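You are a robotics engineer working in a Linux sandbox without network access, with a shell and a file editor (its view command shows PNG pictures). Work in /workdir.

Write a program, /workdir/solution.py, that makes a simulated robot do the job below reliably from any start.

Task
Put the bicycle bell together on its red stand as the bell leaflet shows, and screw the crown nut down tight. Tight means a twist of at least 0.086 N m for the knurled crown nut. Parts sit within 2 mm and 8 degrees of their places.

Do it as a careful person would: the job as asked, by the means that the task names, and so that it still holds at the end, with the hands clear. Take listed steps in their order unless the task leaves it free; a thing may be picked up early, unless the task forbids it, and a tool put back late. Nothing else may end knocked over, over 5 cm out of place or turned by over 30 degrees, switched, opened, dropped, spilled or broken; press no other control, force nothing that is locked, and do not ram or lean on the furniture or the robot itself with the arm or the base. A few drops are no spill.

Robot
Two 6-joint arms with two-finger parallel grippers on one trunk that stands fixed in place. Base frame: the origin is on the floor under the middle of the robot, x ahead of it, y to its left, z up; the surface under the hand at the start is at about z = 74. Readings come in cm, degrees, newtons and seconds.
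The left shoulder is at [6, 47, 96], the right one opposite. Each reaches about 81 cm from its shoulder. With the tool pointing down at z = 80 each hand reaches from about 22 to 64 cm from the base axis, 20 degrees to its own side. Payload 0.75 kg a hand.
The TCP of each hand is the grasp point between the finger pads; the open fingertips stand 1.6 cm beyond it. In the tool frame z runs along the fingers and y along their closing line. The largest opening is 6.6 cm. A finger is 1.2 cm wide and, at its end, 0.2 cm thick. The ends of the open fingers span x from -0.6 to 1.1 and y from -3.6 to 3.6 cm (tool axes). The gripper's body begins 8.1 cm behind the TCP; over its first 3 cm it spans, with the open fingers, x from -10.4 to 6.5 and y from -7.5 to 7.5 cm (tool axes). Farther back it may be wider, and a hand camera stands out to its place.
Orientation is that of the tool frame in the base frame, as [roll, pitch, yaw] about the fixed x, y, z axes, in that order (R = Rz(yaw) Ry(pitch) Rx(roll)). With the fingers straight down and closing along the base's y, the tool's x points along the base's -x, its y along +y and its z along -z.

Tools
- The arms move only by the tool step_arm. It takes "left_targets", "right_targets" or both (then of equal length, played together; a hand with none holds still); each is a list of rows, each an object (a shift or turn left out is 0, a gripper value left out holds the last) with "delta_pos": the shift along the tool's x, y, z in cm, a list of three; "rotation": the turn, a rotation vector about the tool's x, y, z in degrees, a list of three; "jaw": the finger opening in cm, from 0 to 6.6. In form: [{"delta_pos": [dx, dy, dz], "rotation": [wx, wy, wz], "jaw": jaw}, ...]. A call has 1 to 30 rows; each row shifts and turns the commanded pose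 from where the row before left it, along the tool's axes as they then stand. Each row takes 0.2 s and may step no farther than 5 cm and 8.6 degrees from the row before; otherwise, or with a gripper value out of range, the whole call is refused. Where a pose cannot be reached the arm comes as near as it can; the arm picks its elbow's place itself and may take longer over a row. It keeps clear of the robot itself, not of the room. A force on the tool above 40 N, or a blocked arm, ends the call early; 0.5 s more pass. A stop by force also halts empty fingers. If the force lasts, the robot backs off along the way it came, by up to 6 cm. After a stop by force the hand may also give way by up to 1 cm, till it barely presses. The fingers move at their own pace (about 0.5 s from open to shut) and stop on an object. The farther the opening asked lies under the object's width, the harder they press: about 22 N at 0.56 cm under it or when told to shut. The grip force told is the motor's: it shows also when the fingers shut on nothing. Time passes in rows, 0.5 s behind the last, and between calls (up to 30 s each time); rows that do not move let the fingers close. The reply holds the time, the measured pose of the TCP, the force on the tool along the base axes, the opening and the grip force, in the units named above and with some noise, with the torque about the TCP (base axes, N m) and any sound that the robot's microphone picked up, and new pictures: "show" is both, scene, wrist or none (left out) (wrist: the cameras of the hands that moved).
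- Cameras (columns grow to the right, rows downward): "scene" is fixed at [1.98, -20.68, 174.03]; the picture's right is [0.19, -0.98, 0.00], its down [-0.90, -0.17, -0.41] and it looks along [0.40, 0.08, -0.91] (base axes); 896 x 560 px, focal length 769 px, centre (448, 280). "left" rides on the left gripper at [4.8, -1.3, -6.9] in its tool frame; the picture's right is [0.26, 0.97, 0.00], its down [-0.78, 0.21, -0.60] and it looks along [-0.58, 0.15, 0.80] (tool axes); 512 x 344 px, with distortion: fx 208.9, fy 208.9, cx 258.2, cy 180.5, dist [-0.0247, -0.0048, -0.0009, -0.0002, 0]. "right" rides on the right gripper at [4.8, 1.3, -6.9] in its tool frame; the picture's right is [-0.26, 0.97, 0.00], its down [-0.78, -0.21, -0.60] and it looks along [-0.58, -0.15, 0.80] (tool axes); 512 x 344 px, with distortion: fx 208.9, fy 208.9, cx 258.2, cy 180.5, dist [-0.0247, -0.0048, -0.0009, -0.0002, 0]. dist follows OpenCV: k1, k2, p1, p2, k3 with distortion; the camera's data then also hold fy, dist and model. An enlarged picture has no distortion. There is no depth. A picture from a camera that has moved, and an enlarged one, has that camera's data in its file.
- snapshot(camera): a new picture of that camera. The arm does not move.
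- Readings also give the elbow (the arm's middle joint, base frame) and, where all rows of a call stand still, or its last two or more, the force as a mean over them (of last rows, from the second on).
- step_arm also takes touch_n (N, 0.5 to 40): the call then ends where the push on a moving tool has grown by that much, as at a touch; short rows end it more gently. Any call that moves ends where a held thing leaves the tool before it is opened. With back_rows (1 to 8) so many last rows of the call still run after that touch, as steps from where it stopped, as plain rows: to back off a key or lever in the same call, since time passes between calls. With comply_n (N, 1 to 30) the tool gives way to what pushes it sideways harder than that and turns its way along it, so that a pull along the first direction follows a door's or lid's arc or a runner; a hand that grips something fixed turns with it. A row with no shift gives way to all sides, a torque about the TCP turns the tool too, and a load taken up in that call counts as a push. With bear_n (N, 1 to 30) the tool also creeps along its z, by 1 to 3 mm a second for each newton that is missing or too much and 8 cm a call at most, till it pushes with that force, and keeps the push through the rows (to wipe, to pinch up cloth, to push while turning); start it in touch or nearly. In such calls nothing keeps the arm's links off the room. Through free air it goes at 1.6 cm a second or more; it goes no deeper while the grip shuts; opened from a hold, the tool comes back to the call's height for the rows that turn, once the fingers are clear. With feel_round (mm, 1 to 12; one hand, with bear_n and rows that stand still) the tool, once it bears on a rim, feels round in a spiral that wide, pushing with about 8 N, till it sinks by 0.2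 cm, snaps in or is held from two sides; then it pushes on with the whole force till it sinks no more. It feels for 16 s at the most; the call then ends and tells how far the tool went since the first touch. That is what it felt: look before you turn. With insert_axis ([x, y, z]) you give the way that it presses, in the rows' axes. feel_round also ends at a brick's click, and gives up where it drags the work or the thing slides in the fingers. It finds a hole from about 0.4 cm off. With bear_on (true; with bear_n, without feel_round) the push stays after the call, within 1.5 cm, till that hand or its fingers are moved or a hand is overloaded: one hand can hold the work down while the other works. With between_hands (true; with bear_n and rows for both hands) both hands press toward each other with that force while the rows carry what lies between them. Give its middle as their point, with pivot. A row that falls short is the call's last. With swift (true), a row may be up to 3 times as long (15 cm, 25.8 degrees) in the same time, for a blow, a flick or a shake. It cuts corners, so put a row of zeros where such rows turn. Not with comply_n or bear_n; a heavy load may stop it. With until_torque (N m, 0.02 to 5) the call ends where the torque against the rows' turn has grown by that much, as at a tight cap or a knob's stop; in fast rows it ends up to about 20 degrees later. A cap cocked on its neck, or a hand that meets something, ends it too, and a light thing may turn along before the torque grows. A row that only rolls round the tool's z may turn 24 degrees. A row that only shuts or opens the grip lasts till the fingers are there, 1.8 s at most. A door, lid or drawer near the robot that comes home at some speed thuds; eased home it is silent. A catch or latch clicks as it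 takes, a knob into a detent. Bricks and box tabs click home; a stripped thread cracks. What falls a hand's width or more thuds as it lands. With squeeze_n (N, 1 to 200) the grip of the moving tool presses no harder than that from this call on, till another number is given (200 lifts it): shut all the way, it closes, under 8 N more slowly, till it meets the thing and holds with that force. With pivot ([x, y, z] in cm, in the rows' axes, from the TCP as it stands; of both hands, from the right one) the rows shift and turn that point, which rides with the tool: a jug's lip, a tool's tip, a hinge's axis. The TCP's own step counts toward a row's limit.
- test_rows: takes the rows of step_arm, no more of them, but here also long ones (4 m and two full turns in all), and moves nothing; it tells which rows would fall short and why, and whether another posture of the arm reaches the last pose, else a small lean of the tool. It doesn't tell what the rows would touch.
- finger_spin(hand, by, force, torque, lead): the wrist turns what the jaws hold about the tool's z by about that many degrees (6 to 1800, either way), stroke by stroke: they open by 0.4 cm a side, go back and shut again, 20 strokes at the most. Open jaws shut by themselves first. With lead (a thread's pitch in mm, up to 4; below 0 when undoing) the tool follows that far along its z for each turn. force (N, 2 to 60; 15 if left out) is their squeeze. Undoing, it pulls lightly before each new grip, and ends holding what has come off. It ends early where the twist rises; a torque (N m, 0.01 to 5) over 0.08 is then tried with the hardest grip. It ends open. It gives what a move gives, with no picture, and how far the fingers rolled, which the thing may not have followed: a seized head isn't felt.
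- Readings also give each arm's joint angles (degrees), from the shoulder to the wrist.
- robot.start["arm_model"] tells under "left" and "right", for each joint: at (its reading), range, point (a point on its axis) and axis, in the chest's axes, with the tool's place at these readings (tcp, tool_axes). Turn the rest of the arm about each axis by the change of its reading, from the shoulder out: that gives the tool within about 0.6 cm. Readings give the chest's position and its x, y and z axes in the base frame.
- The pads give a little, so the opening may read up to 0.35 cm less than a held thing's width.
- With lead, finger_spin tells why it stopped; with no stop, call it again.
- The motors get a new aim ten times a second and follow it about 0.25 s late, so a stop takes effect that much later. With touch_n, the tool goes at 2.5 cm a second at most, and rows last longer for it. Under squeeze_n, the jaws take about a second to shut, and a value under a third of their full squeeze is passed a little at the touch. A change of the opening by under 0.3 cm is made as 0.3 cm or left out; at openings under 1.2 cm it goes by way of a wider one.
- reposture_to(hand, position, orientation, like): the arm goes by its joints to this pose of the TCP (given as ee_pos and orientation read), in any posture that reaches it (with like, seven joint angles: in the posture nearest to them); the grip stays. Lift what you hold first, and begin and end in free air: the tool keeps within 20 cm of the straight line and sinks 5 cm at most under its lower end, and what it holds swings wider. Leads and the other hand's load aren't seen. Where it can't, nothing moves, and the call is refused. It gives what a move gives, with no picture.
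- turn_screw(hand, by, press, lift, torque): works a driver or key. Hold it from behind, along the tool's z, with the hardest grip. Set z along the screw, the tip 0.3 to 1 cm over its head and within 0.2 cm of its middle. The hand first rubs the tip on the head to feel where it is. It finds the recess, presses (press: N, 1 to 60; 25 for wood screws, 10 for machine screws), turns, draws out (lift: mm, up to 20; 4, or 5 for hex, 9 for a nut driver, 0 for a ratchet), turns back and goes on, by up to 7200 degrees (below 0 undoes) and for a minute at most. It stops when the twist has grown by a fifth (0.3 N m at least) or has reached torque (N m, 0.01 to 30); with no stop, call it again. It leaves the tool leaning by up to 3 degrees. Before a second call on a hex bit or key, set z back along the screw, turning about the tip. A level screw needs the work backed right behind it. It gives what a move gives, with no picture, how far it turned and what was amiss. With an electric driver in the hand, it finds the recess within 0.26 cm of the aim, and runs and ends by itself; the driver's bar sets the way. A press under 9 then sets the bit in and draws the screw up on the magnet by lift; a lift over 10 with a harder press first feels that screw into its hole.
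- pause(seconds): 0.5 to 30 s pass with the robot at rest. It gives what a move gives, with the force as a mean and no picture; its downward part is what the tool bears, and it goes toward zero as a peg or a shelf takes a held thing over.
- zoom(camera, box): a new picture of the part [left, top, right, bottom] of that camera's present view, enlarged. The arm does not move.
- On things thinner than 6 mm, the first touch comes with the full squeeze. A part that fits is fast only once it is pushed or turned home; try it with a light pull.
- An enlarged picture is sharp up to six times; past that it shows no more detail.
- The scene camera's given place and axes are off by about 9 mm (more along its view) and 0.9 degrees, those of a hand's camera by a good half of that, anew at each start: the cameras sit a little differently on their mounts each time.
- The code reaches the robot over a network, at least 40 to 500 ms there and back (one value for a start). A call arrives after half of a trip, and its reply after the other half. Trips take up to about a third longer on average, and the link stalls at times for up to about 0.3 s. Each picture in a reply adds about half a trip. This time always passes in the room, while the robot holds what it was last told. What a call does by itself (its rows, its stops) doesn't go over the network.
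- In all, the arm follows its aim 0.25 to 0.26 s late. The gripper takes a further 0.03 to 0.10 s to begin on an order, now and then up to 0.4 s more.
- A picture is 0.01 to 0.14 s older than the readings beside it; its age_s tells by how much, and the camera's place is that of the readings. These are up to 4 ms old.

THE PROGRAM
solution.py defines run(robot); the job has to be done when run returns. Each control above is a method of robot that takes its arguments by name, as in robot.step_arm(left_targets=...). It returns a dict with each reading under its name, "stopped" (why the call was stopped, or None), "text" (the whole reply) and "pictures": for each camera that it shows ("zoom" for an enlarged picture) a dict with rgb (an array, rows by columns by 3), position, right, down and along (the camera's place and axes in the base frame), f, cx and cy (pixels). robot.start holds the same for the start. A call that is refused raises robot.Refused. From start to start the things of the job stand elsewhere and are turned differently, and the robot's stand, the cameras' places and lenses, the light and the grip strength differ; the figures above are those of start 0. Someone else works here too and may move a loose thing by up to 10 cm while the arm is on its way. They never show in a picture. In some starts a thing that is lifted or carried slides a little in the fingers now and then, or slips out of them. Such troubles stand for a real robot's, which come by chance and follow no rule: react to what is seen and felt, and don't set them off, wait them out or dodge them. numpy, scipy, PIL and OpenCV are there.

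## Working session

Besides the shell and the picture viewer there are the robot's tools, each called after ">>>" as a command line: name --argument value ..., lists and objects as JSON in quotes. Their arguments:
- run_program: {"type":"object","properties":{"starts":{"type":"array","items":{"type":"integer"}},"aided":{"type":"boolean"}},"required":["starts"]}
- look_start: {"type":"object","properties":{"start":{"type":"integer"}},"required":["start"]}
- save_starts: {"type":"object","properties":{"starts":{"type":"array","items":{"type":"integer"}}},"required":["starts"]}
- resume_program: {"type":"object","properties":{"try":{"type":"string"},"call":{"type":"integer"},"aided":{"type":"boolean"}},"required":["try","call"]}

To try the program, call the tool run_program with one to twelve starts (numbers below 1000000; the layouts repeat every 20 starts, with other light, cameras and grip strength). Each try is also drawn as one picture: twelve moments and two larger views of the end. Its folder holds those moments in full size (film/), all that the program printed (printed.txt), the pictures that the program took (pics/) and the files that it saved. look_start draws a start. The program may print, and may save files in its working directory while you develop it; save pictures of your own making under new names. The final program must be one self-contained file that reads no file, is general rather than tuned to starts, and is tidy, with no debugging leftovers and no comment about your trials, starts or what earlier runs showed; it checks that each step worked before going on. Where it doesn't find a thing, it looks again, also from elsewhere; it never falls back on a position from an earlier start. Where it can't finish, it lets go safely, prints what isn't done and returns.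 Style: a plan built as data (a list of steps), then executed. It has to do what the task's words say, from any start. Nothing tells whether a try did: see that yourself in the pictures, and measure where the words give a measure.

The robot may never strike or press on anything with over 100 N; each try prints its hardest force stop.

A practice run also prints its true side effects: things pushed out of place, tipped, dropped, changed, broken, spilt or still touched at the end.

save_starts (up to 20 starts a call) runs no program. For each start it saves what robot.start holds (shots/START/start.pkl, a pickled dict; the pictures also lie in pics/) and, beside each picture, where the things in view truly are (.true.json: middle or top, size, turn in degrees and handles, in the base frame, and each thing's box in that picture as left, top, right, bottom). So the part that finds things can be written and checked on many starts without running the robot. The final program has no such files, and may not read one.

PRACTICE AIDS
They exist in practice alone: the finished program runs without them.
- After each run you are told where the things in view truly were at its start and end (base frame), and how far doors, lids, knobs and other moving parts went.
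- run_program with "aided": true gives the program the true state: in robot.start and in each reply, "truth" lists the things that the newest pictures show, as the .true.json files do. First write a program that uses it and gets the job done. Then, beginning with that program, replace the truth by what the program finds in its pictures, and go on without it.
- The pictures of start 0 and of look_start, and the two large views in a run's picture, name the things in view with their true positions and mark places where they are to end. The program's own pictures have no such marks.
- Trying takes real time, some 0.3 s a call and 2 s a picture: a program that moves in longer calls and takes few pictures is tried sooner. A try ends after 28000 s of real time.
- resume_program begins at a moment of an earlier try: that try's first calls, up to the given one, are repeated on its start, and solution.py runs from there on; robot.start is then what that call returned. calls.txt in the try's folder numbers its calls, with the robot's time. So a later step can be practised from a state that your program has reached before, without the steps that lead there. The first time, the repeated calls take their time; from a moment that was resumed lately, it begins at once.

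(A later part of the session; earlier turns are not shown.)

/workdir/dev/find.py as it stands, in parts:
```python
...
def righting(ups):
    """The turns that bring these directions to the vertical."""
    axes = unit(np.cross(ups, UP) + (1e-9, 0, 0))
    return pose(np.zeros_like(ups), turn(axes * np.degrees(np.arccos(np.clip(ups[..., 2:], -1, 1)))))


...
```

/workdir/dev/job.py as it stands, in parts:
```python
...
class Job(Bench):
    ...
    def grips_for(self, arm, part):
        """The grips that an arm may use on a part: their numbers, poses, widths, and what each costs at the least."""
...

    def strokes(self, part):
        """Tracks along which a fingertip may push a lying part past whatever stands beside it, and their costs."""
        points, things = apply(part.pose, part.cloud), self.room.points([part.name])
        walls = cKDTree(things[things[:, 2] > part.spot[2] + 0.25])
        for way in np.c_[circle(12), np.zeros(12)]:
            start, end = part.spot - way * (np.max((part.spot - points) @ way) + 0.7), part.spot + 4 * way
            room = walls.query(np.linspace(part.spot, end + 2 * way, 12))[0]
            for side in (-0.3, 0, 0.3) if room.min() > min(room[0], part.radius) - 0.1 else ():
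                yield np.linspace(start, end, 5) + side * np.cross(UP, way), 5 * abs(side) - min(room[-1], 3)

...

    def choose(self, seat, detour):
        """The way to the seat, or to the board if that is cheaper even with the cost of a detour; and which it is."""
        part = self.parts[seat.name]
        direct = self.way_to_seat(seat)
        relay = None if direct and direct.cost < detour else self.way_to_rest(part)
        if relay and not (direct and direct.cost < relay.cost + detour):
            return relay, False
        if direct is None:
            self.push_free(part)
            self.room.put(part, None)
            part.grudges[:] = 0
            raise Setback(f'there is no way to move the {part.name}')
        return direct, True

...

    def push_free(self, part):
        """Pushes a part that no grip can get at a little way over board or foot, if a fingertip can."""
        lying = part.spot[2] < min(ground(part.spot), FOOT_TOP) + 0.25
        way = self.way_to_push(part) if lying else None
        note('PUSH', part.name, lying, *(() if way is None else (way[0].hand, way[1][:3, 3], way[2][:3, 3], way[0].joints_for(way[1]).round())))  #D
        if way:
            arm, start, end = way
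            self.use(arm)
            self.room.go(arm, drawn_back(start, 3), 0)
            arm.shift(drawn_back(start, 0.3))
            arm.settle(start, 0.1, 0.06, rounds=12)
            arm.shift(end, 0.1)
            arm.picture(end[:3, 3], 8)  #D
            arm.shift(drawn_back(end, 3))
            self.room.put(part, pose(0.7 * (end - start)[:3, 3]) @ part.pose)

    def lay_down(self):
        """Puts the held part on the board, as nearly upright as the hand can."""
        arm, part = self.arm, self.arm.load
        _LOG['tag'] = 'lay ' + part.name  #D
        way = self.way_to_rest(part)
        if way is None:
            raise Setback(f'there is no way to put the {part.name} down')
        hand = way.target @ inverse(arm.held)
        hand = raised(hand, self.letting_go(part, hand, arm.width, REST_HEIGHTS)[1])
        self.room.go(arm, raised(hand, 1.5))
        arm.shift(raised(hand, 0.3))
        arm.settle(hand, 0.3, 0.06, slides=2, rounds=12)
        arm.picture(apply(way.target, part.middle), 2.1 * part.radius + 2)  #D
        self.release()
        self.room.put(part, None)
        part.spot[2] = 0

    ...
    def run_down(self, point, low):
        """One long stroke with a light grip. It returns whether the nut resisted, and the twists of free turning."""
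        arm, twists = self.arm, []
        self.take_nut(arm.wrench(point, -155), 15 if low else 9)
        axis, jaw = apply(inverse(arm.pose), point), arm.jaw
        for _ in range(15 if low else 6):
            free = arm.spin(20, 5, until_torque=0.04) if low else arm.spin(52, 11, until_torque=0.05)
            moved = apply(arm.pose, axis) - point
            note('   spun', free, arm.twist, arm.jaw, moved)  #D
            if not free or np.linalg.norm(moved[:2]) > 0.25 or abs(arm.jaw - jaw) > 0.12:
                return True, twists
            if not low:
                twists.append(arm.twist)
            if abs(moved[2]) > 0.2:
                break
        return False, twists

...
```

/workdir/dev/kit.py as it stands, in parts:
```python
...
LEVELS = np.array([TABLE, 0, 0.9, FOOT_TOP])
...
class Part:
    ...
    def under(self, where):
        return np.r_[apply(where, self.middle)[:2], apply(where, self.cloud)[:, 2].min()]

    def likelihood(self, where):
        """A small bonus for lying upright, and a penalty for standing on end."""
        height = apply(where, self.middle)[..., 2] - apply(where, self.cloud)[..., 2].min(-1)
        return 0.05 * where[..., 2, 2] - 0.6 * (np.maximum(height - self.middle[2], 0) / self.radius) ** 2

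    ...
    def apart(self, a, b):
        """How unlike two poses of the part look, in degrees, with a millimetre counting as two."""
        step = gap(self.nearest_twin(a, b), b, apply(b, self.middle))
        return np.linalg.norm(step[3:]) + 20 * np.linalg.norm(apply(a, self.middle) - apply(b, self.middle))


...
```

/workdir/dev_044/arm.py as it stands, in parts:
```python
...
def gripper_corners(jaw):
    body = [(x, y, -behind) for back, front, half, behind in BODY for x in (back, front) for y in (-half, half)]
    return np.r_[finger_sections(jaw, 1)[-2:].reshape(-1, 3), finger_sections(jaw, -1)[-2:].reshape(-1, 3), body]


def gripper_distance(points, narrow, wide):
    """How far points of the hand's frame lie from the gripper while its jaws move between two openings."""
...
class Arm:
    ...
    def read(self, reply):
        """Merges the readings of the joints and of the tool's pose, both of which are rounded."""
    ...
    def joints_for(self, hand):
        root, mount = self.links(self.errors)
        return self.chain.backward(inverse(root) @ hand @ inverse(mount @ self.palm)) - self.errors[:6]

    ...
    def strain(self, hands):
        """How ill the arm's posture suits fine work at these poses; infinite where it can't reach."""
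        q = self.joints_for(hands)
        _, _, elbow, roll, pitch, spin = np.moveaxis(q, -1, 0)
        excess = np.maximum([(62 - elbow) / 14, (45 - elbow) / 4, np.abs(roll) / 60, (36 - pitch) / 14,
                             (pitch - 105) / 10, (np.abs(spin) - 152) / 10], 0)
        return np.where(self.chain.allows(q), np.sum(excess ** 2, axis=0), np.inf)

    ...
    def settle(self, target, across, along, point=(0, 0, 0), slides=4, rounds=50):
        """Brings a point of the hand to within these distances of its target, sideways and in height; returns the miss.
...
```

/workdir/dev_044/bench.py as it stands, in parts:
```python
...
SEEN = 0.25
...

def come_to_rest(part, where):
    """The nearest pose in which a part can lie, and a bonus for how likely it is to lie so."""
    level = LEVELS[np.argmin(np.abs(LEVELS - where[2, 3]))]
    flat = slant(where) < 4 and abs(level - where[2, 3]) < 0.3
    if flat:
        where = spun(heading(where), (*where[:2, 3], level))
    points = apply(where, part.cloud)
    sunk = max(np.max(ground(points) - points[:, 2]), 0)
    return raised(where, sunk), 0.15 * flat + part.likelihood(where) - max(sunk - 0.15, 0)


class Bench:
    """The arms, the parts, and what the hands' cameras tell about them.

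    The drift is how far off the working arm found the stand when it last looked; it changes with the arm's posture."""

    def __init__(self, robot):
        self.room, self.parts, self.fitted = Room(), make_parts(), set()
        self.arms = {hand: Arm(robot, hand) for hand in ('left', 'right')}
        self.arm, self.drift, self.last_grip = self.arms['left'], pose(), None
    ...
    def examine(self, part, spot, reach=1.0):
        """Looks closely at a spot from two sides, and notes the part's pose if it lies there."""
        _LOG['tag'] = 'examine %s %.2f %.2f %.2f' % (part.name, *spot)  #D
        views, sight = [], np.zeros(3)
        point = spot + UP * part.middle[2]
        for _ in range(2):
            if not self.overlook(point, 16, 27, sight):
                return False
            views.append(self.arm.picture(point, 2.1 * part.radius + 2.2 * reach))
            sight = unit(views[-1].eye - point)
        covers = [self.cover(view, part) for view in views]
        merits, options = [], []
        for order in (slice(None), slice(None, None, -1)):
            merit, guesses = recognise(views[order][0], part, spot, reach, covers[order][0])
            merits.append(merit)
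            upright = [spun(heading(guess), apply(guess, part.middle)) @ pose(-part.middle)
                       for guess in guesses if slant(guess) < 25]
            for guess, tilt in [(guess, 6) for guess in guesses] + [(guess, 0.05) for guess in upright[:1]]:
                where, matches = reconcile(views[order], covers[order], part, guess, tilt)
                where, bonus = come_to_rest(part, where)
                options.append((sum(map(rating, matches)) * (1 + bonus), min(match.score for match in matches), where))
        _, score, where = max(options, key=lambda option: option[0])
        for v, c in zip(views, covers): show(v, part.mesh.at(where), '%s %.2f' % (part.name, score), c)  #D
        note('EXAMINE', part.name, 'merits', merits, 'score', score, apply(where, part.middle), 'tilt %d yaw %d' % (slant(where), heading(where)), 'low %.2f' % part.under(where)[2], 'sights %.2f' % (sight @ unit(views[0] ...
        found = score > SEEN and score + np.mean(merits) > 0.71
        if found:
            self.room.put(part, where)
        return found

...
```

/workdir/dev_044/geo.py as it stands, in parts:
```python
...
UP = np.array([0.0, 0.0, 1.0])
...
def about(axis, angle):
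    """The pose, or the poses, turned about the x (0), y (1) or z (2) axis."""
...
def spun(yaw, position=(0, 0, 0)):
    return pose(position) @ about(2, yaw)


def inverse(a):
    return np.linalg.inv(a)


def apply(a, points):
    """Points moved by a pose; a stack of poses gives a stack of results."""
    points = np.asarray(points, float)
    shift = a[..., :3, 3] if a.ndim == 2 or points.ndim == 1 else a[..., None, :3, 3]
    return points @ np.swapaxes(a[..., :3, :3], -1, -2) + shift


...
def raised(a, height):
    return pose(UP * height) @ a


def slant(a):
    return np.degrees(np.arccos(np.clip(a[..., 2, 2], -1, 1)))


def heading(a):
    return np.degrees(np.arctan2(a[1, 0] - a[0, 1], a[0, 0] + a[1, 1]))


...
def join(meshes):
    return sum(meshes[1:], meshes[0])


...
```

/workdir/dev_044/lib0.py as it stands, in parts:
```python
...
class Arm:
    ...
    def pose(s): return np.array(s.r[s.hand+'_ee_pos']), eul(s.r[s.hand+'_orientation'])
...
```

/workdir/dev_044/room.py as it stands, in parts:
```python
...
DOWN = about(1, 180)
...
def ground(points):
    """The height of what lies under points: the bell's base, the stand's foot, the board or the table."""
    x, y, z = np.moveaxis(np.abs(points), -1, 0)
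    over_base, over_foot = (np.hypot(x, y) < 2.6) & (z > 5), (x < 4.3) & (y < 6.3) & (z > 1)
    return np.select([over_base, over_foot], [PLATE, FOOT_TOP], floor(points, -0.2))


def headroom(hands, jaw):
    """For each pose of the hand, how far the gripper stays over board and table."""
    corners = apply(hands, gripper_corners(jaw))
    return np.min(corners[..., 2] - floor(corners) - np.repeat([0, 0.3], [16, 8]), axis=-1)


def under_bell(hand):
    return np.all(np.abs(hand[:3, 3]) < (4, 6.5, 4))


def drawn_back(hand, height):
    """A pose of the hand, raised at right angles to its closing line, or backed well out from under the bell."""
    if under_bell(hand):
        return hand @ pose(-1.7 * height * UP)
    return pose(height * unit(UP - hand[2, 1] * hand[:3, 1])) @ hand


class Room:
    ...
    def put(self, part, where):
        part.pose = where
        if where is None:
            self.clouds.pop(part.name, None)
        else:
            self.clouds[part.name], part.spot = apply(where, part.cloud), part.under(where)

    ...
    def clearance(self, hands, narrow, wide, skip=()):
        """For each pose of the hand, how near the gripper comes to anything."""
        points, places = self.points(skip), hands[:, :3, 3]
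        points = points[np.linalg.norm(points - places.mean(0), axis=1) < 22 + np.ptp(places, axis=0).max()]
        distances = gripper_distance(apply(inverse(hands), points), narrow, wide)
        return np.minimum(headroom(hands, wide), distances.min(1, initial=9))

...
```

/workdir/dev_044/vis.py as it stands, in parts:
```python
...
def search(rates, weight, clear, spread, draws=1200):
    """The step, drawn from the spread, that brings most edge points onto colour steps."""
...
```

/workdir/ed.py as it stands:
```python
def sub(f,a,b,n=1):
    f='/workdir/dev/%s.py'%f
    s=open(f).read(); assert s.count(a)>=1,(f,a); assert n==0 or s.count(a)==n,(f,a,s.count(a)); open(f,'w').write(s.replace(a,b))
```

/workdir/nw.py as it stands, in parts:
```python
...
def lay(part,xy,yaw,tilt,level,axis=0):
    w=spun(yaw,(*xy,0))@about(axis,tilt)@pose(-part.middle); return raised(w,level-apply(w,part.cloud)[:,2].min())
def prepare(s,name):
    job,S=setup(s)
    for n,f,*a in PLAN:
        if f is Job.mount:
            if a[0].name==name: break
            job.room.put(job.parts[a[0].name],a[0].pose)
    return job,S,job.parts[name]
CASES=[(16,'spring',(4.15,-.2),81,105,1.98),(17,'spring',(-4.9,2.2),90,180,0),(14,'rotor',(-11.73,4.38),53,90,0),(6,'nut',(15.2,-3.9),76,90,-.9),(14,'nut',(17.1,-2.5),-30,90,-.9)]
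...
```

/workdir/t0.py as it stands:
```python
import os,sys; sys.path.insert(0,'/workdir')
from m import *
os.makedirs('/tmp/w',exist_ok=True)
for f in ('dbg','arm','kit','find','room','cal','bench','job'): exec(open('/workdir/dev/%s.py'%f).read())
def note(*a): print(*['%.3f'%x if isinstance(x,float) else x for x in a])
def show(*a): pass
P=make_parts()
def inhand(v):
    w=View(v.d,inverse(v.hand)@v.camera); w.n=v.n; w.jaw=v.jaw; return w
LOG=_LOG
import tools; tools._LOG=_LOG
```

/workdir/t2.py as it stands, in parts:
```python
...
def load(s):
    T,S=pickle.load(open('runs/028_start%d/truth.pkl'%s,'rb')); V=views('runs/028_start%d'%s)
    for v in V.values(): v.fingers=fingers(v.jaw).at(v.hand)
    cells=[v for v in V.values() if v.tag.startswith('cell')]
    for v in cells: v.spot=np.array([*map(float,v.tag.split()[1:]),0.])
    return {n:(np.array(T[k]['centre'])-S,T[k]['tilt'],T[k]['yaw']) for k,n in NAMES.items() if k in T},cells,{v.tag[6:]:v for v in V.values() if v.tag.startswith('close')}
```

```bash
cd /workdir && export OMP_NUM_THREADS=1 OPENBLAS_NUM_THREADS=1; cat > pu2.py <<'E'
from nw import *
A=np.array([about(2,y)@about(1,p)@about(0,r)@DOWN for y in range(0,360,15) for p in range(-72,73,9) for r in range(-50,51,10)])
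for s,name,xy,yaw,tilt,level in [CASES[0],(0,'nut',(5.4,0),0,90,0),(6,'spring',(2,0),90,0,1.98),(0,'spring',(-1.3,0),90,0,1.98)]:
    job,S,part=prepare(s,name); job.room.put(part,lay(part,xy,yaw,tilt,level)); print(s,name,S[:2],xy)
    H=pose(part.spot)@pose(np.outer(0.17-apply(A,gripper_corners(0))[:,:16,2].min(1),UP))@A
    for arm in job.arms.values():
        st=arm.strain(H); ok=np.isfinite(st)&(headroom(H,0)>0); G=H[ok]
        cl=np.array([job.room.clearance(h[None],0,0,[name])[0] for h in G]); o=np.argsort(-cl)[:4]
        print('  ',arm.hand,ok.sum(),(cl>.08).sum())
        for k in o:
            d={n:gripper_distance(apply(inverse(G[k]),c),0,0) for n,c in job.room.clouds.items() if n!=name}; n=min(d,key=lambda n:d[n].min())
            print('      %.2f'%cl[k],'z',G[k][:3,2].round(2),'x',G[k][:3,0].round(2),'strain %.0f'%st[ok][k],arm.joints_for(G[k]).round(),n,job.room.clouds[n][d[n].argmin()].round(1))
E
python3 pu2.py
```

```text
16 spring [49.  1.] (4.15, -0.2)
   left 460 20
      0.22 z [-0.02 -0.65 -0.76] x [-0.4   0.7  -0.59] strain 2 [-34.  63.  46. -43.  54.  53.] stand [4.2 0.1 2. ]
      0.22 z [-0.06 -0.68 -0.73] x [ 0.92  0.25 -0.31] strain 2 [-33.  64.  47. -47.  56. 148.] stand [4.2 0.1 2. ]
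      0.22 z [-0.06 -0.68 -0.73] x [-0.92 -0.25  0.31] strain 2 [-33.  66.  44. -46.  57. -33.] stand [4.2 0.1 2. ]
      0.21 z [-0.01 -0.79 -0.61] x [-0.92  0.25 -0.31] strain 1 [-32.  62.  55. -63.  50.  30.] stand [3.7 0.5 2. ]
   right 398 18
      0.23 z [ 0.    0.64 -0.77] x [-1.  0. -0.] strain 3 [36. 66. 42. 40. 54. 16.] stand [ 4.  -0.5  2. ]
      0.22 z [ 0.    0.77 -0.64] x [-1.  0. -0.] strain 2 [33. 64. 50. 57. 49.  0.] stand [ 4.  -0.5  2. ]
      0.20 z [ 0.08  0.63 -0.77] x [-0.63  0.63  0.45] strain 1 [37. 61. 51. 40. 46. 66.] stand [ 4.4 -0.6  1.9]
      0.19 z [-0.02  0.73 -0.68] x [-0.77 -0.45 -0.45] strain 2 [ 34.  65.  46.  51.  52. -33.] stand [ 4.  -0.5  2. ]
0 nut [44. -4.] (5.4, 0)
   left 235 0
      -0.12 z [-0.02 -0.65 -0.76] x [-0.4   0.7  -0.59] strain 2 [-40.  65.  46. -42.  49.  49.] stand [4.4 1.7 1.9]
      -0.13 z [ 0.02 -0.65 -0.76] x [ 0.4   0.7  -0.59] strain 1 [-41.  63.  51. -43.  44.  98.] stand [4.5 2.3 1.8]
      -0.15 z [-0.   -0.59 -0.81] x [ 0.    0.81 -0.59] strain 2 [-42.  66.  44. -35.  50.  66.] stand [4.4 1.7 1.9]
      -0.16 z [ 0.02 -0.6  -0.8 ] x [ 0.21  0.78 -0.59] strain 1 [-42.  64.  47. -37.  47.  80.] stand [4.5 2.  1.8]
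   right 551 29
      0.17 z [-0.25  0.58 -0.77] x [-0.86  0.23  0.45] strain 2 [32. 66. 46. 43. 68. 38.] rim [ 12.  -13.8   0. ]
      0.17 z [-0.2   0.69 -0.7 ] x [ 0.35 -0.61 -0.71] strain 1 [  31.   61.   58.   53.   60. -113.] stand [ 4.5 -1.1  1.8]
      0.17 z [-0.24  0.59 -0.77] x [-0.45 -0.77 -0.45] strain 2 [ 32.  65.  47.  43.  67. -53.] stand [ 4.4 -1.4  1.9]
      0.17 z [-0.22  0.62 -0.76] x [-0.86 -0.49 -0.16] strain 1 [ 32.  64.  51.  45.  64. -22.] surroundings [21.  -5.5  4.9]
6 spring [49.  6.] (2, 0)
   left 776 0
      -0.06 z [-0.21 -0.76 -0.61] x [-0.82  0.48 -0.31] strain 1 [-26.  62.  57. -59.  65.  41.] base [1.6 2.2 5.9]
      -0.07 z [-0.3  -0.71 -0.63] x [ 0.86 -0.49  0.16] strain 2 [ -26.   65.   49.  -54.   72. -151.] base [1.4 2.3 5.9]
      -0.08 z [-0.28 -0.74 -0.61] x [ 0.61  0.35 -0.71] strain 1 [-26.  64.  51. -56.  71. 134.] stand [1.3 4.2 4.9]
      -0.13 z [-0.3  -0.78 -0.55] x [ 0.42  0.42 -0.81] strain 2 [-25.  66.  50. -61.  72. 124.] stand [1.5 4.6 4.8]
   right 248 0
      -0.76 z [ 0.26  0.45 -0.86] x [-0.95  0.26 -0.16] strain 4 [47. 65. 40.  9. 45. 55.] stand [ 0.4 -2.9  5.3]
      -0.77 z [ 0.26  0.45 -0.86] x [ 0.95 -0.26  0.16] strain 3 [  48.   64.   42.    9.   44. -124.] base [-0.  -0.5  6.4]
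      -0.78 z [ 0.2   0.51 -0.84] x [-0.77 -0.45 -0.45] strain 5 [46. 65. 39. 17. 46.  2.] base [ 0.1 -1.5  6.2]
      -0.79 z [ 0.16  0.54 -0.82] x [-0.67  0.67  0.31] strain 3 [45. 65. 41. 23. 45. 82.] stand [ 0.2 -2.7  5.4]
0 spring [44. -4.] (-1.3, 0)
   left 642 13
      0.22 z [ 0.76 -0.34 -0.55] x [-0.59 -0.   -0.81] strain 3 [ -65.   50.   85.   95.   33. -136.] stand [-1.7  0.3  2. ]
      0.21 z [ 0.8  -0.17 -0.58] x [-0.59 -0.   -0.81] strain 2 [ -67.   54.   75.   76.   43. -118.] stand [-1.7  0.3  2. ]
      0.19 z [ 0.63 -0.35 -0.7 ] x [ 0.68 -0.18  0.71] strain 2 [-62.  48.  82.  70.  25.  77.] stand [-1.7  0.3  2. ]
      0.19 z [ 0.83 -0.08 -0.55] x [-0.51  0.29 -0.81] strain 1 [-69.  57.  68.  73.  51. -97.] base [-2.5  0.9  5.9]
   right 1035 14
      0.22 z [ 0.76 -0.34 -0.55] x [-0.59 -0.   -0.81] strain 1 [ 68.  60.  62. -60.  74. 105.] stand [-1.7  0.3  2. ]
      0.21 z [ 0.8  -0.17 -0.58] x [-0.59 -0.   -0.81] strain 1 [ 67.  53.  76. -66.  61. 113.] stand [-1.7  0.3  2. ]
      0.19 z [ 0.63 -0.35 -0.7 ] x [ 0.68 -0.18  0.71] strain 1 [ 66.  60.  58. -48.  74. -77.] stand [-1.7  0.3  2. ]
      0.19 z [ 0.83 -0.08 -0.55] x [-0.51  0.29 -0.81] strain 2 [ 67.  51.  83. -74.  56. 138.] base [-2.5  0.9  5.9]
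```

```bash
cd /workdir && export OMP_NUM_THREADS=1 OPENBLAS_NUM_THREADS=1; python3 - <<'E'
from ed import sub
s=open('dev/job.py').read()
a=s.index("    def strokes(self"); b=s.index("    def choose("); s=s[:a]+s[b:]
a=s.index("    def push_free(self"); b=s.index("    def lay_down("); s=s[:a]+s[b:]
s=s.replace("            self.push_free(part)\n","")
open('dev/job.py','w').write(s)
E
./build.sh arm kit find room cal bench job; cat > pu3.py <<'E'
from nw import *
for s,name,xy,yaw,tilt,level in CASES[:2]:
    job,S,part=prepare(s,name); job.room.put(part,lay(part,xy,yaw,tilt,level)); print(s,name,S[:2],xy)
    for arm in job.arms.values():
        n,g,w,c=job.grips_for(arm,part); R=[]
        for k in n:
            h=part.pose@part.grips[k]
            for kind,H in (('at',h[None]),('up',np.array([drawn_back(h,z) for z in (1,3)])),('back',h@pose(-np.outer((1.7,5.1),UP)))):
                R.append(job.room.clearance(H,part.widths[k],part.widths[k]+.35,[name]).min())
        R=np.array(R).reshape(-1,3)
        for i in np.argsort(-R[:,0])[:4]:
            h=part.pose@part.grips[n[i]]; d={m:gripper_distance(apply(inverse(h),c),w[i],w[i]+.35) for m,c in job.room.clouds.items() if m!=name}; m=min(d,key=lambda n:d[n].min())
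            print('  ',arm.hand,R[i].round(2),w[i],'z',h[:3,2].round(2),'y',h[:3,1].round(2),m,job.room.clouds[m][d[m].argmin()].round(1))
E
python3 pu3.py
```

```text
16 spring [49.  1.] (4.15, -0.2)
   left [-0.1  -0.13  0.53] 0.52 z [-0.08 -0.74 -0.67] y [ 0.99 -0.16  0.05] base [2.  1.9 6.2]
   left [-0.1  -0.13  0.53] 0.52 z [-0.08 -0.74 -0.67] y [ 0.99 -0.16  0.05] base [2.  1.9 6.2]
   left [-0.1  -0.02  0.65] 0.52 z [-0.08 -0.74 -0.67] y [ 0.99 -0.16  0.05] stand [3.7 0.5 2. ]
   left [-0.1  -0.02  0.65] 0.52 z [-0.08 -0.74 -0.67] y [ 0.99 -0.16  0.05] stand [3.7 0.5 2. ]
   right [-0.17  0.19  0.42] 0.52 z [-0.01  0.68 -0.73] y [ 0.98 -0.15 -0.16] stand [ 1.5 -4.4  5. ]
   right [-0.17  0.19  0.42] 0.52 z [-0.01  0.68 -0.73] y [ 0.98 -0.15 -0.16] stand [ 1.5 -4.4  5. ]
   right [-0.33  0.19  0.32] 0.52 z [-0.01  0.68 -0.73] y [ 0.98 -0.15 -0.16] stand [ 1.5 -4.4  5. ]
   right [-0.33  0.19  0.32] 0.52 z [-0.01  0.68 -0.73] y [ 0.98 -0.15 -0.16] stand [ 1.5 -4.4  5. ]
17 spring [44. 11.] (-4.9, 2.2)
   left [-0.28  0.13  0.36] 0.52 z [ 0.31  0.1  -0.95] y [-0.95 -0.   -0.31] stand [-4.5  2.5  1.6]
   left [-0.28  0.1   0.32] 0.52 z [ 0.31 -0.1  -0.95] y [ 0.95 -0.    0.31] stand [-4.5  1.7  1.7]
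   left [-0.29 -0.17  0.09] 0.52 z [ 0.1   0.1  -0.99] y [ 0.99 -0.    0.1 ] stand [-4.1  2.5  2. ]
   left [-0.3   0.12  0.32] 0.52 z [ 0.31 -0.   -0.95] y [ 0.95 -0.    0.31] stand [-4.5  2.5  1.6]
   right [-0.48 -0.26 -0.43] 0.52 z [ 0.28  0.41 -0.87] y [-0.95 -0.   -0.31] lever [-4.6 -2.9  7.5]
   right [-0.58 -0.4  -0.5 ] 0.52 z [ 0.28  0.41 -0.87] y [ 0.95 -0.    0.31] lever [-4.7 -3.1  7.3]
   right [-0.77 -0.61 -0.7 ] 0.52 z [ 0.27  0.5  -0.82] y [-0.95 -0.   -0.31] lever [-4.7 -3.1  6.5]
   right [-0.8  -0.7  -0.73] 0.52 z [ 0.27  0.5  -0.82] y [ 0.95 -0.    0.31] lever [-4.7 -3.1  6.5]
```

```bash
cd /workdir && export OMP_NUM_THREADS=1 OPENBLAS_NUM_THREADS=1; cat > ex2.py <<'E'
from t0 import *
import re
R=pickle.load(open('/tmp/w/opt_spring.pkl','rb')); part=P['spring']; last=None
for i,(run,t,name,line,truth,merit,opts) in R.items():
    m=re.search(r'\[([^\]]*)\] yaw (\S+) tilt (\S+)',truth[0][10:]) if truth else None
    best=max(opts,key=lambda o:o[1]); p=apply(best[3],part.middle)
    if best[2]<.2: continue
    tt=m[3] if m and np.linalg.norm((np.array(m[1].split(),float)-p)[:2])<1.2 else '?'
    s='%3d %s %4d T%3s (%5.1f %5.1f)'%(i,run[5:8]+run[-4:],t,tt,*p[:2])
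    for lo,hi in ((0,4),(176,181),(4,176)):
        c=[o for o in opts if lo<=slant(o[3])<hi]
        if c:
            o=max(c,key=lambda o:o[1]); z=part.under(o[3])[2]; z-=LEVELS[np.argmin(abs(LEVELS-z))]
            s+=' | %4.1f %.2f t%3d %5.2f'%(o[1],o[2],slant(o[3]),z)
        else: s+=' |'+' '*21
    key=(run,tuple(p[:2].round(0)))
    if key!=last or tt=='180': print(s)
    last=key
E
python3 ex2.py
```

```text
  3 037t600  428 T  0 (  1.7 -10.9) | 11.9 0.44 t  0  0.09 |  9.4 0.37 t178 -0.18 |  6.8 0.27 t 56 -0.45
  7 037t602  357 T  0 (  8.1 -19.5) | 12.4 0.43 t  0  0.10 |  8.1 0.38 t179 -0.26 |  8.8 0.35 t 18 -0.05
 11 037t604  360 T  0 ( 11.4  -9.0) | 12.2 0.42 t  0  0.11 |  9.2 0.40 t177 -0.26 |  6.8 0.26 t151 -0.27
 15 037t605  349 T  0 (-13.9 -12.7) | 14.5 0.52 t  0  0.17 | 11.1 0.47 t179 -0.20 |                     
 21 037t607  342 T 29 ( 12.6  -4.2) |  3.0 0.08 t  0 -0.05 |  3.0 0.14 t179 -0.19 |  8.0 0.33 t 29  0.21
 26 037t609  372 T106 (-14.8  -2.6) |  4.4 0.19 t  0  0.29 |  4.4 0.21 t179 -0.07 |  9.0 0.38 t107  0.06
 31 037t609  715 T106 (-15.2  -2.1) |                      |                      |  7.2 0.39 t109  0.03
 39 037t610  333 T  0 (-13.0  -2.1) | 10.5 0.40 t  3  0.12 |  7.6 0.34 t176 -0.19 | 10.4 0.40 t  4  0.12
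 43 037t611  378 T  0 (  0.3 -25.9) | 14.2 0.53 t  0  0.05 |  9.2 0.42 t179 -0.28 |  9.2 0.40 t175 -0.29
 49 037t614  421 T  0 ( -3.2 -28.2) |  9.5 0.33 t  0  0.21 |  6.9 0.31 t179 -0.11 |  5.5 0.23 t148 -0.17
 61 037t615  373 T  0 (-12.0 -16.3) | 15.8 0.58 t  0  0.14 | 14.0 0.59 t179 -0.24 |                     
 65 037t616  386 T  0 (  3.2 -27.1) | 12.0 0.45 t  0  0.08 |  8.2 0.35 t179 -0.30 |  4.4 0.13 t 57 -0.36
 73 037t617  501 T  0 ( -6.4  -9.9) | 13.2 0.45 t  0  0.16 | 10.6 0.43 t177 -0.23 |  6.6 0.25 t139 -0.21
 81 038t701  379 T  ? (-10.1   7.1) | 11.0 0.41 t  0  0.16 |  9.5 0.41 t179 -0.23 |  7.3 0.31 t 17  0.09
 82 038t701  551 T  ? (-11.0  -2.0) | 11.4 0.50 t  0  0.10 |  8.7 0.42 t179 -0.22 |  8.0 0.37 t 22 -0.12
 83 038t701  639 T  ? (-11.0   0.0) |  9.2 0.41 t  0  0.09 |  7.8 0.39 t179 -0.25 |  5.3 0.22 t143 -0.18
 87 038t703  397 T  ? (-12.3   0.9) | 14.3 0.51 t  0  0.15 | 10.9 0.44 t177 -0.19 |  9.9 0.40 t 14  0.03
 91 038t706  417 T  ? (-12.3   8.6) | 13.4 0.48 t  0  0.09 | 10.3 0.41 t176 -0.18 | 10.4 0.42 t175 -0.19
 95 038t708  443 T  ? ( -4.4 -22.2) | 14.4 0.51 t  0  0.15 | 12.1 0.53 t178 -0.23 |  8.0 0.31 t 38 -0.07
 99 038t709  433 T  ? (-14.8  -2.6) |  3.9 0.16 t  0  0.29 |  4.1 0.20 t179  0.01 |  9.5 0.43 t106  0.06
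100 038t709  678 T  ? (-10.6  -6.0) |  3.3 0.20 t  0  0.16 |  2.5 0.20 t179 -0.16 |  5.2 0.31 t115  0.19
102 038t709  788 T  ? ( -9.0   0.3) | 11.4 0.41 t  0  0.42 | 10.7 0.48 t179  0.02 |  4.2 0.13 t 57 -0.22
106 038t710  553 T  ? (-13.0  -2.1) | 10.4 0.35 t  0  0.12 |  8.4 0.32 t178 -0.24 |                     
110 038t712  388 T  ? (-11.4 -16.2) | 13.4 0.48 t  0  0.19 | 10.3 0.45 t179 -0.17 |                     
115 038t713  373 T  ? (-10.1  -1.1) | 13.5 0.50 t  3  0.12 | 11.0 0.46 t178 -0.27 |                     
119 038t714  397 T  ? ( -3.4 -28.2) |  9.3 0.36 t  2  0.06 |  7.0 0.33 t179 -0.21 |  4.2 0.19 t144 -0.42
143 038t717  397 T  ? ( -6.3  -9.9) | 13.7 0.51 t  0  0.10 | 10.7 0.46 t179 -0.26 |                     
150 038t718  397 T  ? (  7.7  -1.6) | 11.3 0.43 t  2  0.10 |  8.3 0.36 t179 -0.26 |  8.2 0.35 t175 -0.28
154 038t719  399 T  ? (  9.8  -2.6) | 11.1 0.40 t  1  0.10 |  9.2 0.37 t179 -0.27 |  7.6 0.12 t  4 -0.38
158 041t809  383 T106 (-14.8  -2.7) |  3.6 0.18 t  0  0.27 |  3.9 0.19 t179 -0.05 |  8.9 0.41 t107  0.07
160 041t809  608 T106 (-14.8  -2.5) |                      |                      |  8.5 0.39 t108  0.09
163 041t809  659 T  ? (-14.2   3.4) |                      |                      |  6.2 0.31 t 93  0.36
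165 041t809  876 T106 (-14.8  -2.5) |  0.8 0.05 t  0 -0.20 |  2.4 0.16 t179 -0.02 |  7.2 0.30 t107  0.10
180 041t809 1390 T  ? ( -5.9 -12.4) |                      |                      |  7.0 0.35 t 89  0.08
182 041t809 1645 T106 (-14.8  -2.5) |                      |                      |  8.3 0.38 t108  0.09
184 041t809 1775 T106 (-14.8  -2.5) |                      |                      |  7.3 0.34 t105  0.13
185 041t809 1819 T106 (-14.8  -2.5) |                      |                      |  6.1 0.35 t106  0.10
186 041t809 1919 T106 (-10.9   1.9) |                      |                      |  9.0 0.49 t106  0.04
187 041t809 1983 T106 (-10.9   6.2) |  2.9 0.14 t  0  0.19 |  2.4 0.16 t179 -0.08 |  8.6 0.45 t108  0.06
189 041t809 2143 T  0 (-11.0   2.4) | 11.2 0.48 t  1  0.08 | 10.2 0.50 t179 -0.27 |  9.7 0.47 t174 -0.27
193 041t814  443 T  0 ( -3.2 -28.2) | 12.8 0.48 t  0  0.18 |  9.4 0.41 t179 -0.14 |  8.9 0.35 t 18  0.13
206 041t829  387 T106 (-14.8  -2.6) |  0.1 0.10 t  0  0.18 |  0.4 0.09 t180  0.18 |  4.9 0.27 t106  0.07
218 041t829 1086 T106 (-10.9   6.1) |                      |                      |  7.1 0.38 t105  0.08
247 0431000  494 T  0 (  1.7 -10.9) | 10.0 0.37 t  1  0.05 |  7.6 0.35 t178 -0.22 |  6.7 0.30 t145 -0.30
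415 0431001  388 T  0 (-10.1   7.1) | 12.1 0.45 t  0  0.19 | 10.6 0.46 t179 -0.20 |  5.9 0.26 t138 -0.17
422 0431001 1016 T  0 (-10.8  -0.7) | 12.1 0.50 t  0  0.07 |  9.3 0.47 t176 -0.28 | 11.9 0.48 t  5  0.06
440 0431003  403 T  0 (-12.2   0.9) | 15.4 0.55 t  0  0.12 | 11.4 0.48 t179 -0.25 | 10.8 0.45 t175 -0.23
445 0431003 1063 T180 ( -9.9   4.0) | 15.6 0.57 t  1  0.36 | 14.1 0.55 t179  0.03 | 11.1 0.44 t154  0.06
446 0431003 1118 T180 ( -9.9   4.0) | 13.3 0.57 t  0  0.42 | 12.5 0.58 t176  0.06 |  7.7 0.27 t 55  0.17
447 0431003 1167 T180 ( -9.9   4.0) | 13.3 0.56 t  3  0.34 | 11.8 0.58 t179  0.03 | 13.1 0.56 t  5  0.32
448 0431003 1227 T180 ( -9.9   4.0) | 13.6 0.58 t  0  0.44 | 12.5 0.58 t177  0.07 |  7.7 0.27 t 54  0.19
449 0431003 1289 T180 ( -9.9   4.0) | 13.2 0.56 t  0  0.39 | 12.0 0.59 t179  0.07 | 13.1 0.56 t  6  0.34
450 0431003 1355 T180 ( -9.9   4.0) | 13.3 0.57 t  0  0.43 | 12.0 0.57 t176  0.06 | 10.5 0.46 t 23  0.28
451 0431003 1405 T180 ( -9.9   4.0) | 13.2 0.57 t  0  0.38 | 11.7 0.57 t177  0.09 | 12.9 0.56 t  5  0.33
452 0431003 1462 T180 ( -9.9   4.0) | 13.3 0.57 t  0  0.42 | 12.2 0.58 t176  0.04 | 10.1 0.45 t 24  0.29
453 0431003 1509 T180 ( -9.9   3.8) | 13.4 0.58 t  3  0.36 | 11.7 0.58 t179  0.05 | 13.3 0.57 t  5  0.34
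454 0431003 1567 T180 ( -9.9   3.8) | 13.0 0.55 t  0  0.39 | 11.9 0.51 t178  0.01 |  9.2 0.43 t143  0.10
455 0431003 1624 T180 ( -9.9   3.7) | 13.1 0.56 t  0  0.39 | 11.6 0.56 t179  0.03 | 13.1 0.56 t  5  0.34
456 0431003 1696 T180 ( -9.9   3.8) | 13.1 0.56 t  0  0.39 | 12.1 0.52 t177 -0.00 |  8.5 0.36 t 35  0.08
457 0431003 1753 T180 ( -9.9   3.7) | 13.3 0.57 t  0  0.39 | 11.8 0.58 t179  0.06 | 12.8 0.56 t  5  0.33
458 0431003 1819 T180 ( -9.9   3.8) | 12.9 0.55 t  0  0.39 | 11.5 0.50 t179 -0.03 |  8.1 0.34 t 64  0.07
459 0431003 1875 T180 ( -9.9   3.7) | 12.9 0.56 t  0  0.39 | 11.8 0.58 t177  0.05 | 13.1 0.57 t  5  0.35
460 0431003 1929 T180 ( -9.9   3.3) | 12.9 0.54 t  0  0.36 | 11.7 0.58 t179  0.03 | 12.4 0.52 t  4  0.32
461 0431003 1991 T180 ( -9.9   3.3) | 12.6 0.54 t  0  0.40 | 11.7 0.53 t177  0.01 |  8.5 0.37 t 36  0.04
462 0431003 2057 T180 ( -9.9   3.3) | 13.1 0.55 t  0  0.39 | 12.2 0.53 t179  0.03 |  8.8 0.38 t 35  0.04
463 0431003 2126 T180 ( -9.9   3.3) | 12.3 0.51 t  1  0.36 | 11.6 0.57 t179  0.04 | 12.1 0.50 t  5  0.33
467 0431005  407 T  0 (-13.9 -12.7) | 13.8 0.52 t  0  0.11 | 11.0 0.45 t179 -0.25 |                     
509 0431006  411 T  0 (-12.4   8.5) | 14.5 0.54 t  1  0.15 | 12.1 0.52 t179 -0.20 | 11.7 0.50 t175 -0.23
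511 0431006  745 T  0 ( -7.8   5.6) | 14.3 0.51 t  0  0.18 | 10.6 0.45 t179 -0.08 |  8.9 0.37 t148 -0.12
542 0431009  393 T106 (-14.8  -2.7) |  2.8 0.15 t  0  0.25 |  2.6 0.17 t179 -0.11 |  6.7 0.34 t107  0.04
547 0431009  832 T  0 ( -9.9   5.0) | 12.0 0.52 t  0  0.11 | 10.0 0.49 t178 -0.27 | 11.6 0.50 t  5  0.09
558 0431010  410 T  0 (-13.0  -2.1) | 12.7 0.43 t  1  0.13 | 10.1 0.39 t176 -0.23 | 11.9 0.41 t  4  0.10
564 0431012  378 T  0 (-11.4 -16.2) | 13.1 0.49 t  0  0.20 |  9.7 0.43 t179 -0.13 | 10.7 0.42 t 12  0.05
568 0431012  731 T106 ( -6.3  -4.3) |  2.9 0.13 t  0  0.29 |  2.9 0.17 t179 -0.17 |  6.8 0.26 t113  0.24
570 0431012  914 T  0 (-11.0  -4.1) |  8.6 0.38 t  2  0.13 |  7.8 0.42 t178 -0.23 |  8.5 0.38 t  4  0.12
581 0431014  378 T  0 ( -3.3 -28.2) | 12.8 0.48 t  1  0.10 |  9.4 0.43 t178 -0.28 |  5.1 0.11 t 45 -0.50
583 0431014  672 T 90 (-13.3  -6.1) |                      |                      |  7.8 0.36 t 89 -0.05
584 0431014  740 T  0 (-11.0  -1.7) | 10.7 0.43 t  1  0.08 |  9.0 0.46 t176 -0.26 | 10.7 0.44 t  6  0.06
621 0431016  359 T  0 (  3.2 -27.1) | 13.2 0.50 t  0  0.06 |  9.9 0.43 t179 -0.27 |  7.1 0.24 t 53 -0.26
626 0431016  806 T  ? (  1.6  -6.1) |                      |                      |  3.8 0.28 t 66 -0.15
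627 0431016  900 T106 (  4.2  -0.2) |                      |                      |  9.6 0.43 t106  0.02
634 0431016 1206 T106 (  4.7   0.4) |                      |                      |  5.5 0.33 t 79 -0.30
635 0431016 1297 T106 (  4.2  -0.2) |                      |                      |  8.1 0.39 t105  0.02
650 0431017  402 T  0 ( -6.3  -9.9) | 11.1 0.36 t  0  0.07 | 10.0 0.35 t178 -0.33 |  8.7 0.29 t174 -0.31
653 0431017  759 T180 ( -6.4   2.7) | 11.1 0.41 t  0  0.42 |  9.2 0.37 t179  0.08 |  3.9 0.03 t  8  0.28
654 0431017  823 T180 ( -4.9   2.2) |  6.1 0.25 t  0  0.33 |  5.5 0.31 t179 -0.02 |  6.0 0.27 t  7  0.23
655 0431017  906 T180 ( -4.9   2.2) |  8.8 0.37 t  0  0.42 |  1.7 0.04 t179  0.40 |  2.5 0.04 t 10 -0.28
656 0431017  943 T180 ( -4.9   2.2) |  7.8 0.33 t  0  0.36 |  6.3 0.35 t178 -0.00 |  5.8 0.29 t 23  0.13
657 0431017  987 T180 ( -4.9   2.2) |  7.3 0.31 t  1  0.27 |  6.5 0.31 t178 -0.06 |  6.5 0.27 t  8  0.25
658 0431017 1023 T180 ( -4.9   2.1) |  6.3 0.22 t  3  0.24 |  5.3 0.25 t179 -0.02 |  4.7 0.15 t 38  0.41
660 0431017 1127 T180 ( -4.9   2.2) |  7.6 0.32 t  1  0.34 |  5.8 0.31 t179  0.05 |  3.8 0.24 t 58  0.45
661 0431017 1171 T180 ( -4.9   2.2) |  7.5 0.33 t  0  0.28 |  6.9 0.33 t179 -0.08 |  7.5 0.33 t  5  0.29
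662 0431017 1206 T180 ( -4.9   2.1) |  6.2 0.22 t  3  0.26 |  5.1 0.25 t179  0.01 |  5.1 0.16 t 26 -0.21
663 0431017 1274 T180 ( -4.9   2.3) |  8.8 0.36 t  0 -0.38 |  1.8 0.04 t179  0.41 |  3.2 0.01 t117  0.17
664 0431017 1311 T180 ( -4.9   2.2) |  7.4 0.31 t  1  0.33 |  5.9 0.32 t179  0.02 |  6.6 0.29 t  7  0.27
665 0431017 1355 T180 ( -4.9   2.2) |  7.3 0.31 t  1  0.31 |  6.6 0.31 t179 -0.10 |  7.1 0.31 t  5  0.29
666 0431017 1389 T180 ( -5.0   2.1) |  6.1 0.21 t  0  0.41 |  5.5 0.27 t176  0.04 |  6.2 0.21 t  5  0.32
668 0431017 1483 T180 ( -4.9   2.2) |  8.6 0.36 t  0  0.34 |  7.4 0.35 t176 -0.06 |  5.5 0.27 t 10  0.08
669 0431017 1522 T180 ( -5.0   2.2) |  6.8 0.30 t  1  0.34 |  6.4 0.36 t177 -0.01 |  6.0 0.35 t172 -0.02
670 0431017 1558 T180 ( -5.0   2.2) |  8.1 0.34 t  3  0.26 |  6.7 0.38 t179 -0.09 |  6.5 0.31 t 14  0.31
671 0431017 1591 T180 ( -5.0   2.1) |  6.1 0.21 t  3  0.32 |  5.7 0.28 t179 -0.00 |  5.7 0.21 t  5  0.30
672 0431017 1665 T180 ( -4.9   2.3) |  9.2 0.38 t  0 -0.43 |  1.8 0.05 t179  0.37 |  3.3 0.01 t117  0.17
673 0431017 1712 T180 ( -4.9   2.2) |  6.8 0.32 t  0  0.37 |  6.0 0.31 t179  0.03 |  6.2 0.30 t  9  0.33
674 0431017 1757 T180 ( -4.9   2.2) |  5.7 0.25 t  0  0.31 |  5.3 0.28 t179 -0.03 |  4.9 0.25 t 12  0.31
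675 0431017 1803 T180 ( -4.9   2.2) |  6.0 0.27 t  0  0.34 |  5.6 0.27 t179 -0.06 |  5.8 0.27 t  8  0.26
676 0431017 1848 T180 ( -4.9   2.2) |  6.2 0.26 t  0  0.32 |  6.0 0.29 t179 -0.09 |  4.4 0.27 t158 -0.05
677 0431017 1893 T180 ( -4.9   2.2) |  6.2 0.28 t  0  0.35 |  5.9 0.30 t179 -0.05 |  5.6 0.26 t  5  0.32
681 0431018  379 T  0 (  7.6  -1.7) | 10.9 0.41 t  0  0.13 |  8.4 0.36 t179 -0.22 |  4.9 0.21 t140 -0.16
682 0431018  583 T  0 (  1.0  -2.3) | 12.4 0.53 t  0  4.64 | 10.1 0.50 t179  4.25 |  5.2 0.22 t114  4.01
```

```bash
cd /workdir && export OMP_NUM_THREADS=1 OPENBLAS_NUM_THREADS=1; python3 - <<'E'
from ed import sub
s=open('dev/bench.py').read(); a=s.index("def come_to_rest"); b=s.index("class Bench")
s=s[:a]+'''def levelled(part, where):
    """A pose, turned about the part's middle till it is upright or upside down, whichever is nearer."""
    middle = apply(where, part.middle)
    return pose(middle) @ righting(where[:3, 2] * np.sign(where[2, 2])) @ pose(-middle) @ where


def come_to_rest(part, where):
    """The nearest pose in which a part can lie, and a bonus for how likely it is to lie so."""
    flat = abs(where[2, 2]) > np.cos(np.radians(4))
    lying = levelled(part, where) if flat else where
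    hover = min(part.under(lying)[2] - LEVELS, key=abs)
    flat = flat and abs(hover) < 0.3
    where = raised(lying, -hover) if flat else where
    points = apply(where, part.cloud)
    sunk = max(np.max(ground(points) - points[:, 2]), 0)
    misfit = max(sunk - 0.15, 0) + 1.5 * np.clip(hover - 0.2, 0, 0.15)
    return raised(where, sunk), 0.15 * flat + part.likelihood(where) - misfit


'''+s[b:]
open('dev/bench.py','w').write(s)
sub('bench','''            upright = [spun(heading(guess), apply(guess, part.middle)) @ pose(-part.middle)
                       for guess in guesses if slant(guess) < 25]
            for guess, tilt in [(guess, 6) for guess in guesses] + [(guess, 0.05) for guess in upright[:1]]:
''','''            flat = [levelled(part, guess) @ pose(part.middle) @ about(0, roll) @ pose(-part.middle)
                    for guess in guesses if abs(guess[2, 2]) > 0.9 for roll in (0, 180)]
            for guess, tilt in [(guess, 6) for guess in guesses] + [(guess, 0.05) for guess in flat[:2]]:
''')
sub('room',"< (4, 6.5, 4))","< (4.5, 6.5, 4))")
sub('job','''            note('   spun', free, arm.twist, arm.jaw, moved)  #D
''','''            note('   spun', free, arm.twist, arm.jaw, moved)  #D
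            if moved[2] > 0.2 and not low:
                # The hand has climbed and may have lifted the nut off its thread, so it puts it back.
                arm.settle(pose(-moved) @ arm.pose, 0.07, 0.08, axis, rounds=12)
                break
''')
E
ls /tmp/w/opt*; cat > ex3.py <<'E'
from t0 import *
import re
def old_rest(part, where):
    level = LEVELS[np.argmin(np.abs(LEVELS - where[2, 3]))]
    flat = slant(where) < 4 and abs(level - where[2, 3]) < 0.3
    if flat: where = spun(heading(where), (*where[:2, 3], level))
    points = apply(where, part.cloud); sunk = max(np.max(ground(points) - points[:, 2]), 0)
    return raised(where, sunk), 0.15 * flat + part.likelihood(where) - max(sunk - 0.15, 0)
R=pickle.load(open('/tmp/w/opt_%s.pkl'%sys.argv[1],'rb')); same=0; last=None
for i,(run,t,name,line,truth,merit,opts) in R.items():
    part=P[name]; out=[]
    for f,O in ((old_rest,[o for o in opts if o[0]=='free' or (o[0]=='same' and slant(o[3])<90)]),(come_to_rest,opts)):
        r,sc,w=max([(o[1]*(1+b),o[2],w) for o in O for w,b in [f(part,o[3])]],key=lambda o:o[0]); out.append((r,sc,w,sc>SEEN and sc+merit>.71))
    p=apply(out[1][2],part.middle); tt='?'
    for tr in truth:
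        m=re.search(r'\[([^\]]*)\] yaw (\S+) tilt (\S+)',tr[10:])
        if np.linalg.norm((np.array(m[1].split(),float)-p)[:2])<1.5: tt=m[3]
    if out[0][3]==out[1][3] and (not out[0][3] or part.apart(out[0][2],out[1][2])<3): same+=1; continue
    s='%3d %s %4d %-6s T%3s (%5.1f %5.1f)'%(i,run[5:8]+run[-4:],t,name[:6],tt,*p[:2])+''.join(' | %4.1f %.2f t%3d z%5.2f %s'%(r,sc,slant(w),part.under(w)[2],'*' if ok else ' ') for r,sc,w,ok in out)
    key=(run,tuple(p[:2].round(0)),round(slant(out[1][2])/10),out[1][3])
    if key!=last: print(s)
    last=key
print('same',same,'of',len(R))
E
python3 ex3.py spring; python3 ex3.py other
```

```text
/tmp/w/opt_spring.pkl
102 038t709  788 spring T  ? ( -8.9   0.3) | 12.0 0.41 t  0 z 0.42 * | 11.8 0.48 t179 z 0.00 *
445 0431003 1063 spring T180 ( -9.9   4.0) | 16.4 0.57 t  1 z 0.36 * | 15.5 0.55 t179 z 0.00 *
460 0431003 1929 spring T180 ( -9.9   3.3) | 13.5 0.54 t  0 z 0.36 * | 12.9 0.58 t180 z 0.00 *
568 0431012  731 spring T106 ( -6.2  -4.3) |  6.6 0.26 t113 z 0.24 * |  6.2 0.31 t 75 z 0.07 *
653 0431017  759 spring T180 ( -6.4   2.7) | 11.7 0.41 t  0 z 0.42 * | 10.1 0.37 t179 z 0.00 *
655 0431017  906 spring T180 ( -4.9   2.3) |  9.3 0.37 t  0 z 0.42 * |  9.1 0.36 t  0 z 0.55 *
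656 0431017  943 spring T180 ( -4.9   2.2) |  8.2 0.33 t  0 z 0.36 * |  6.9 0.35 t180 z 0.00 *
same 150 of 183Traceback (most recent call last):
  File "/workdir/ex3.py", line 9, in <module>
    R=pickle.load(open('/tmp/w/opt_%s.pkl'%sys.argv[1],'rb')); same=0; last=None
                  ~~~~^^^^^^^^^^^^^^^^^^^^^^^^^^^^^^^^^^^^^^
FileNotFoundError: [Errno 2] No such file or directory: '/tmp/w/opt_other.pkl'
```

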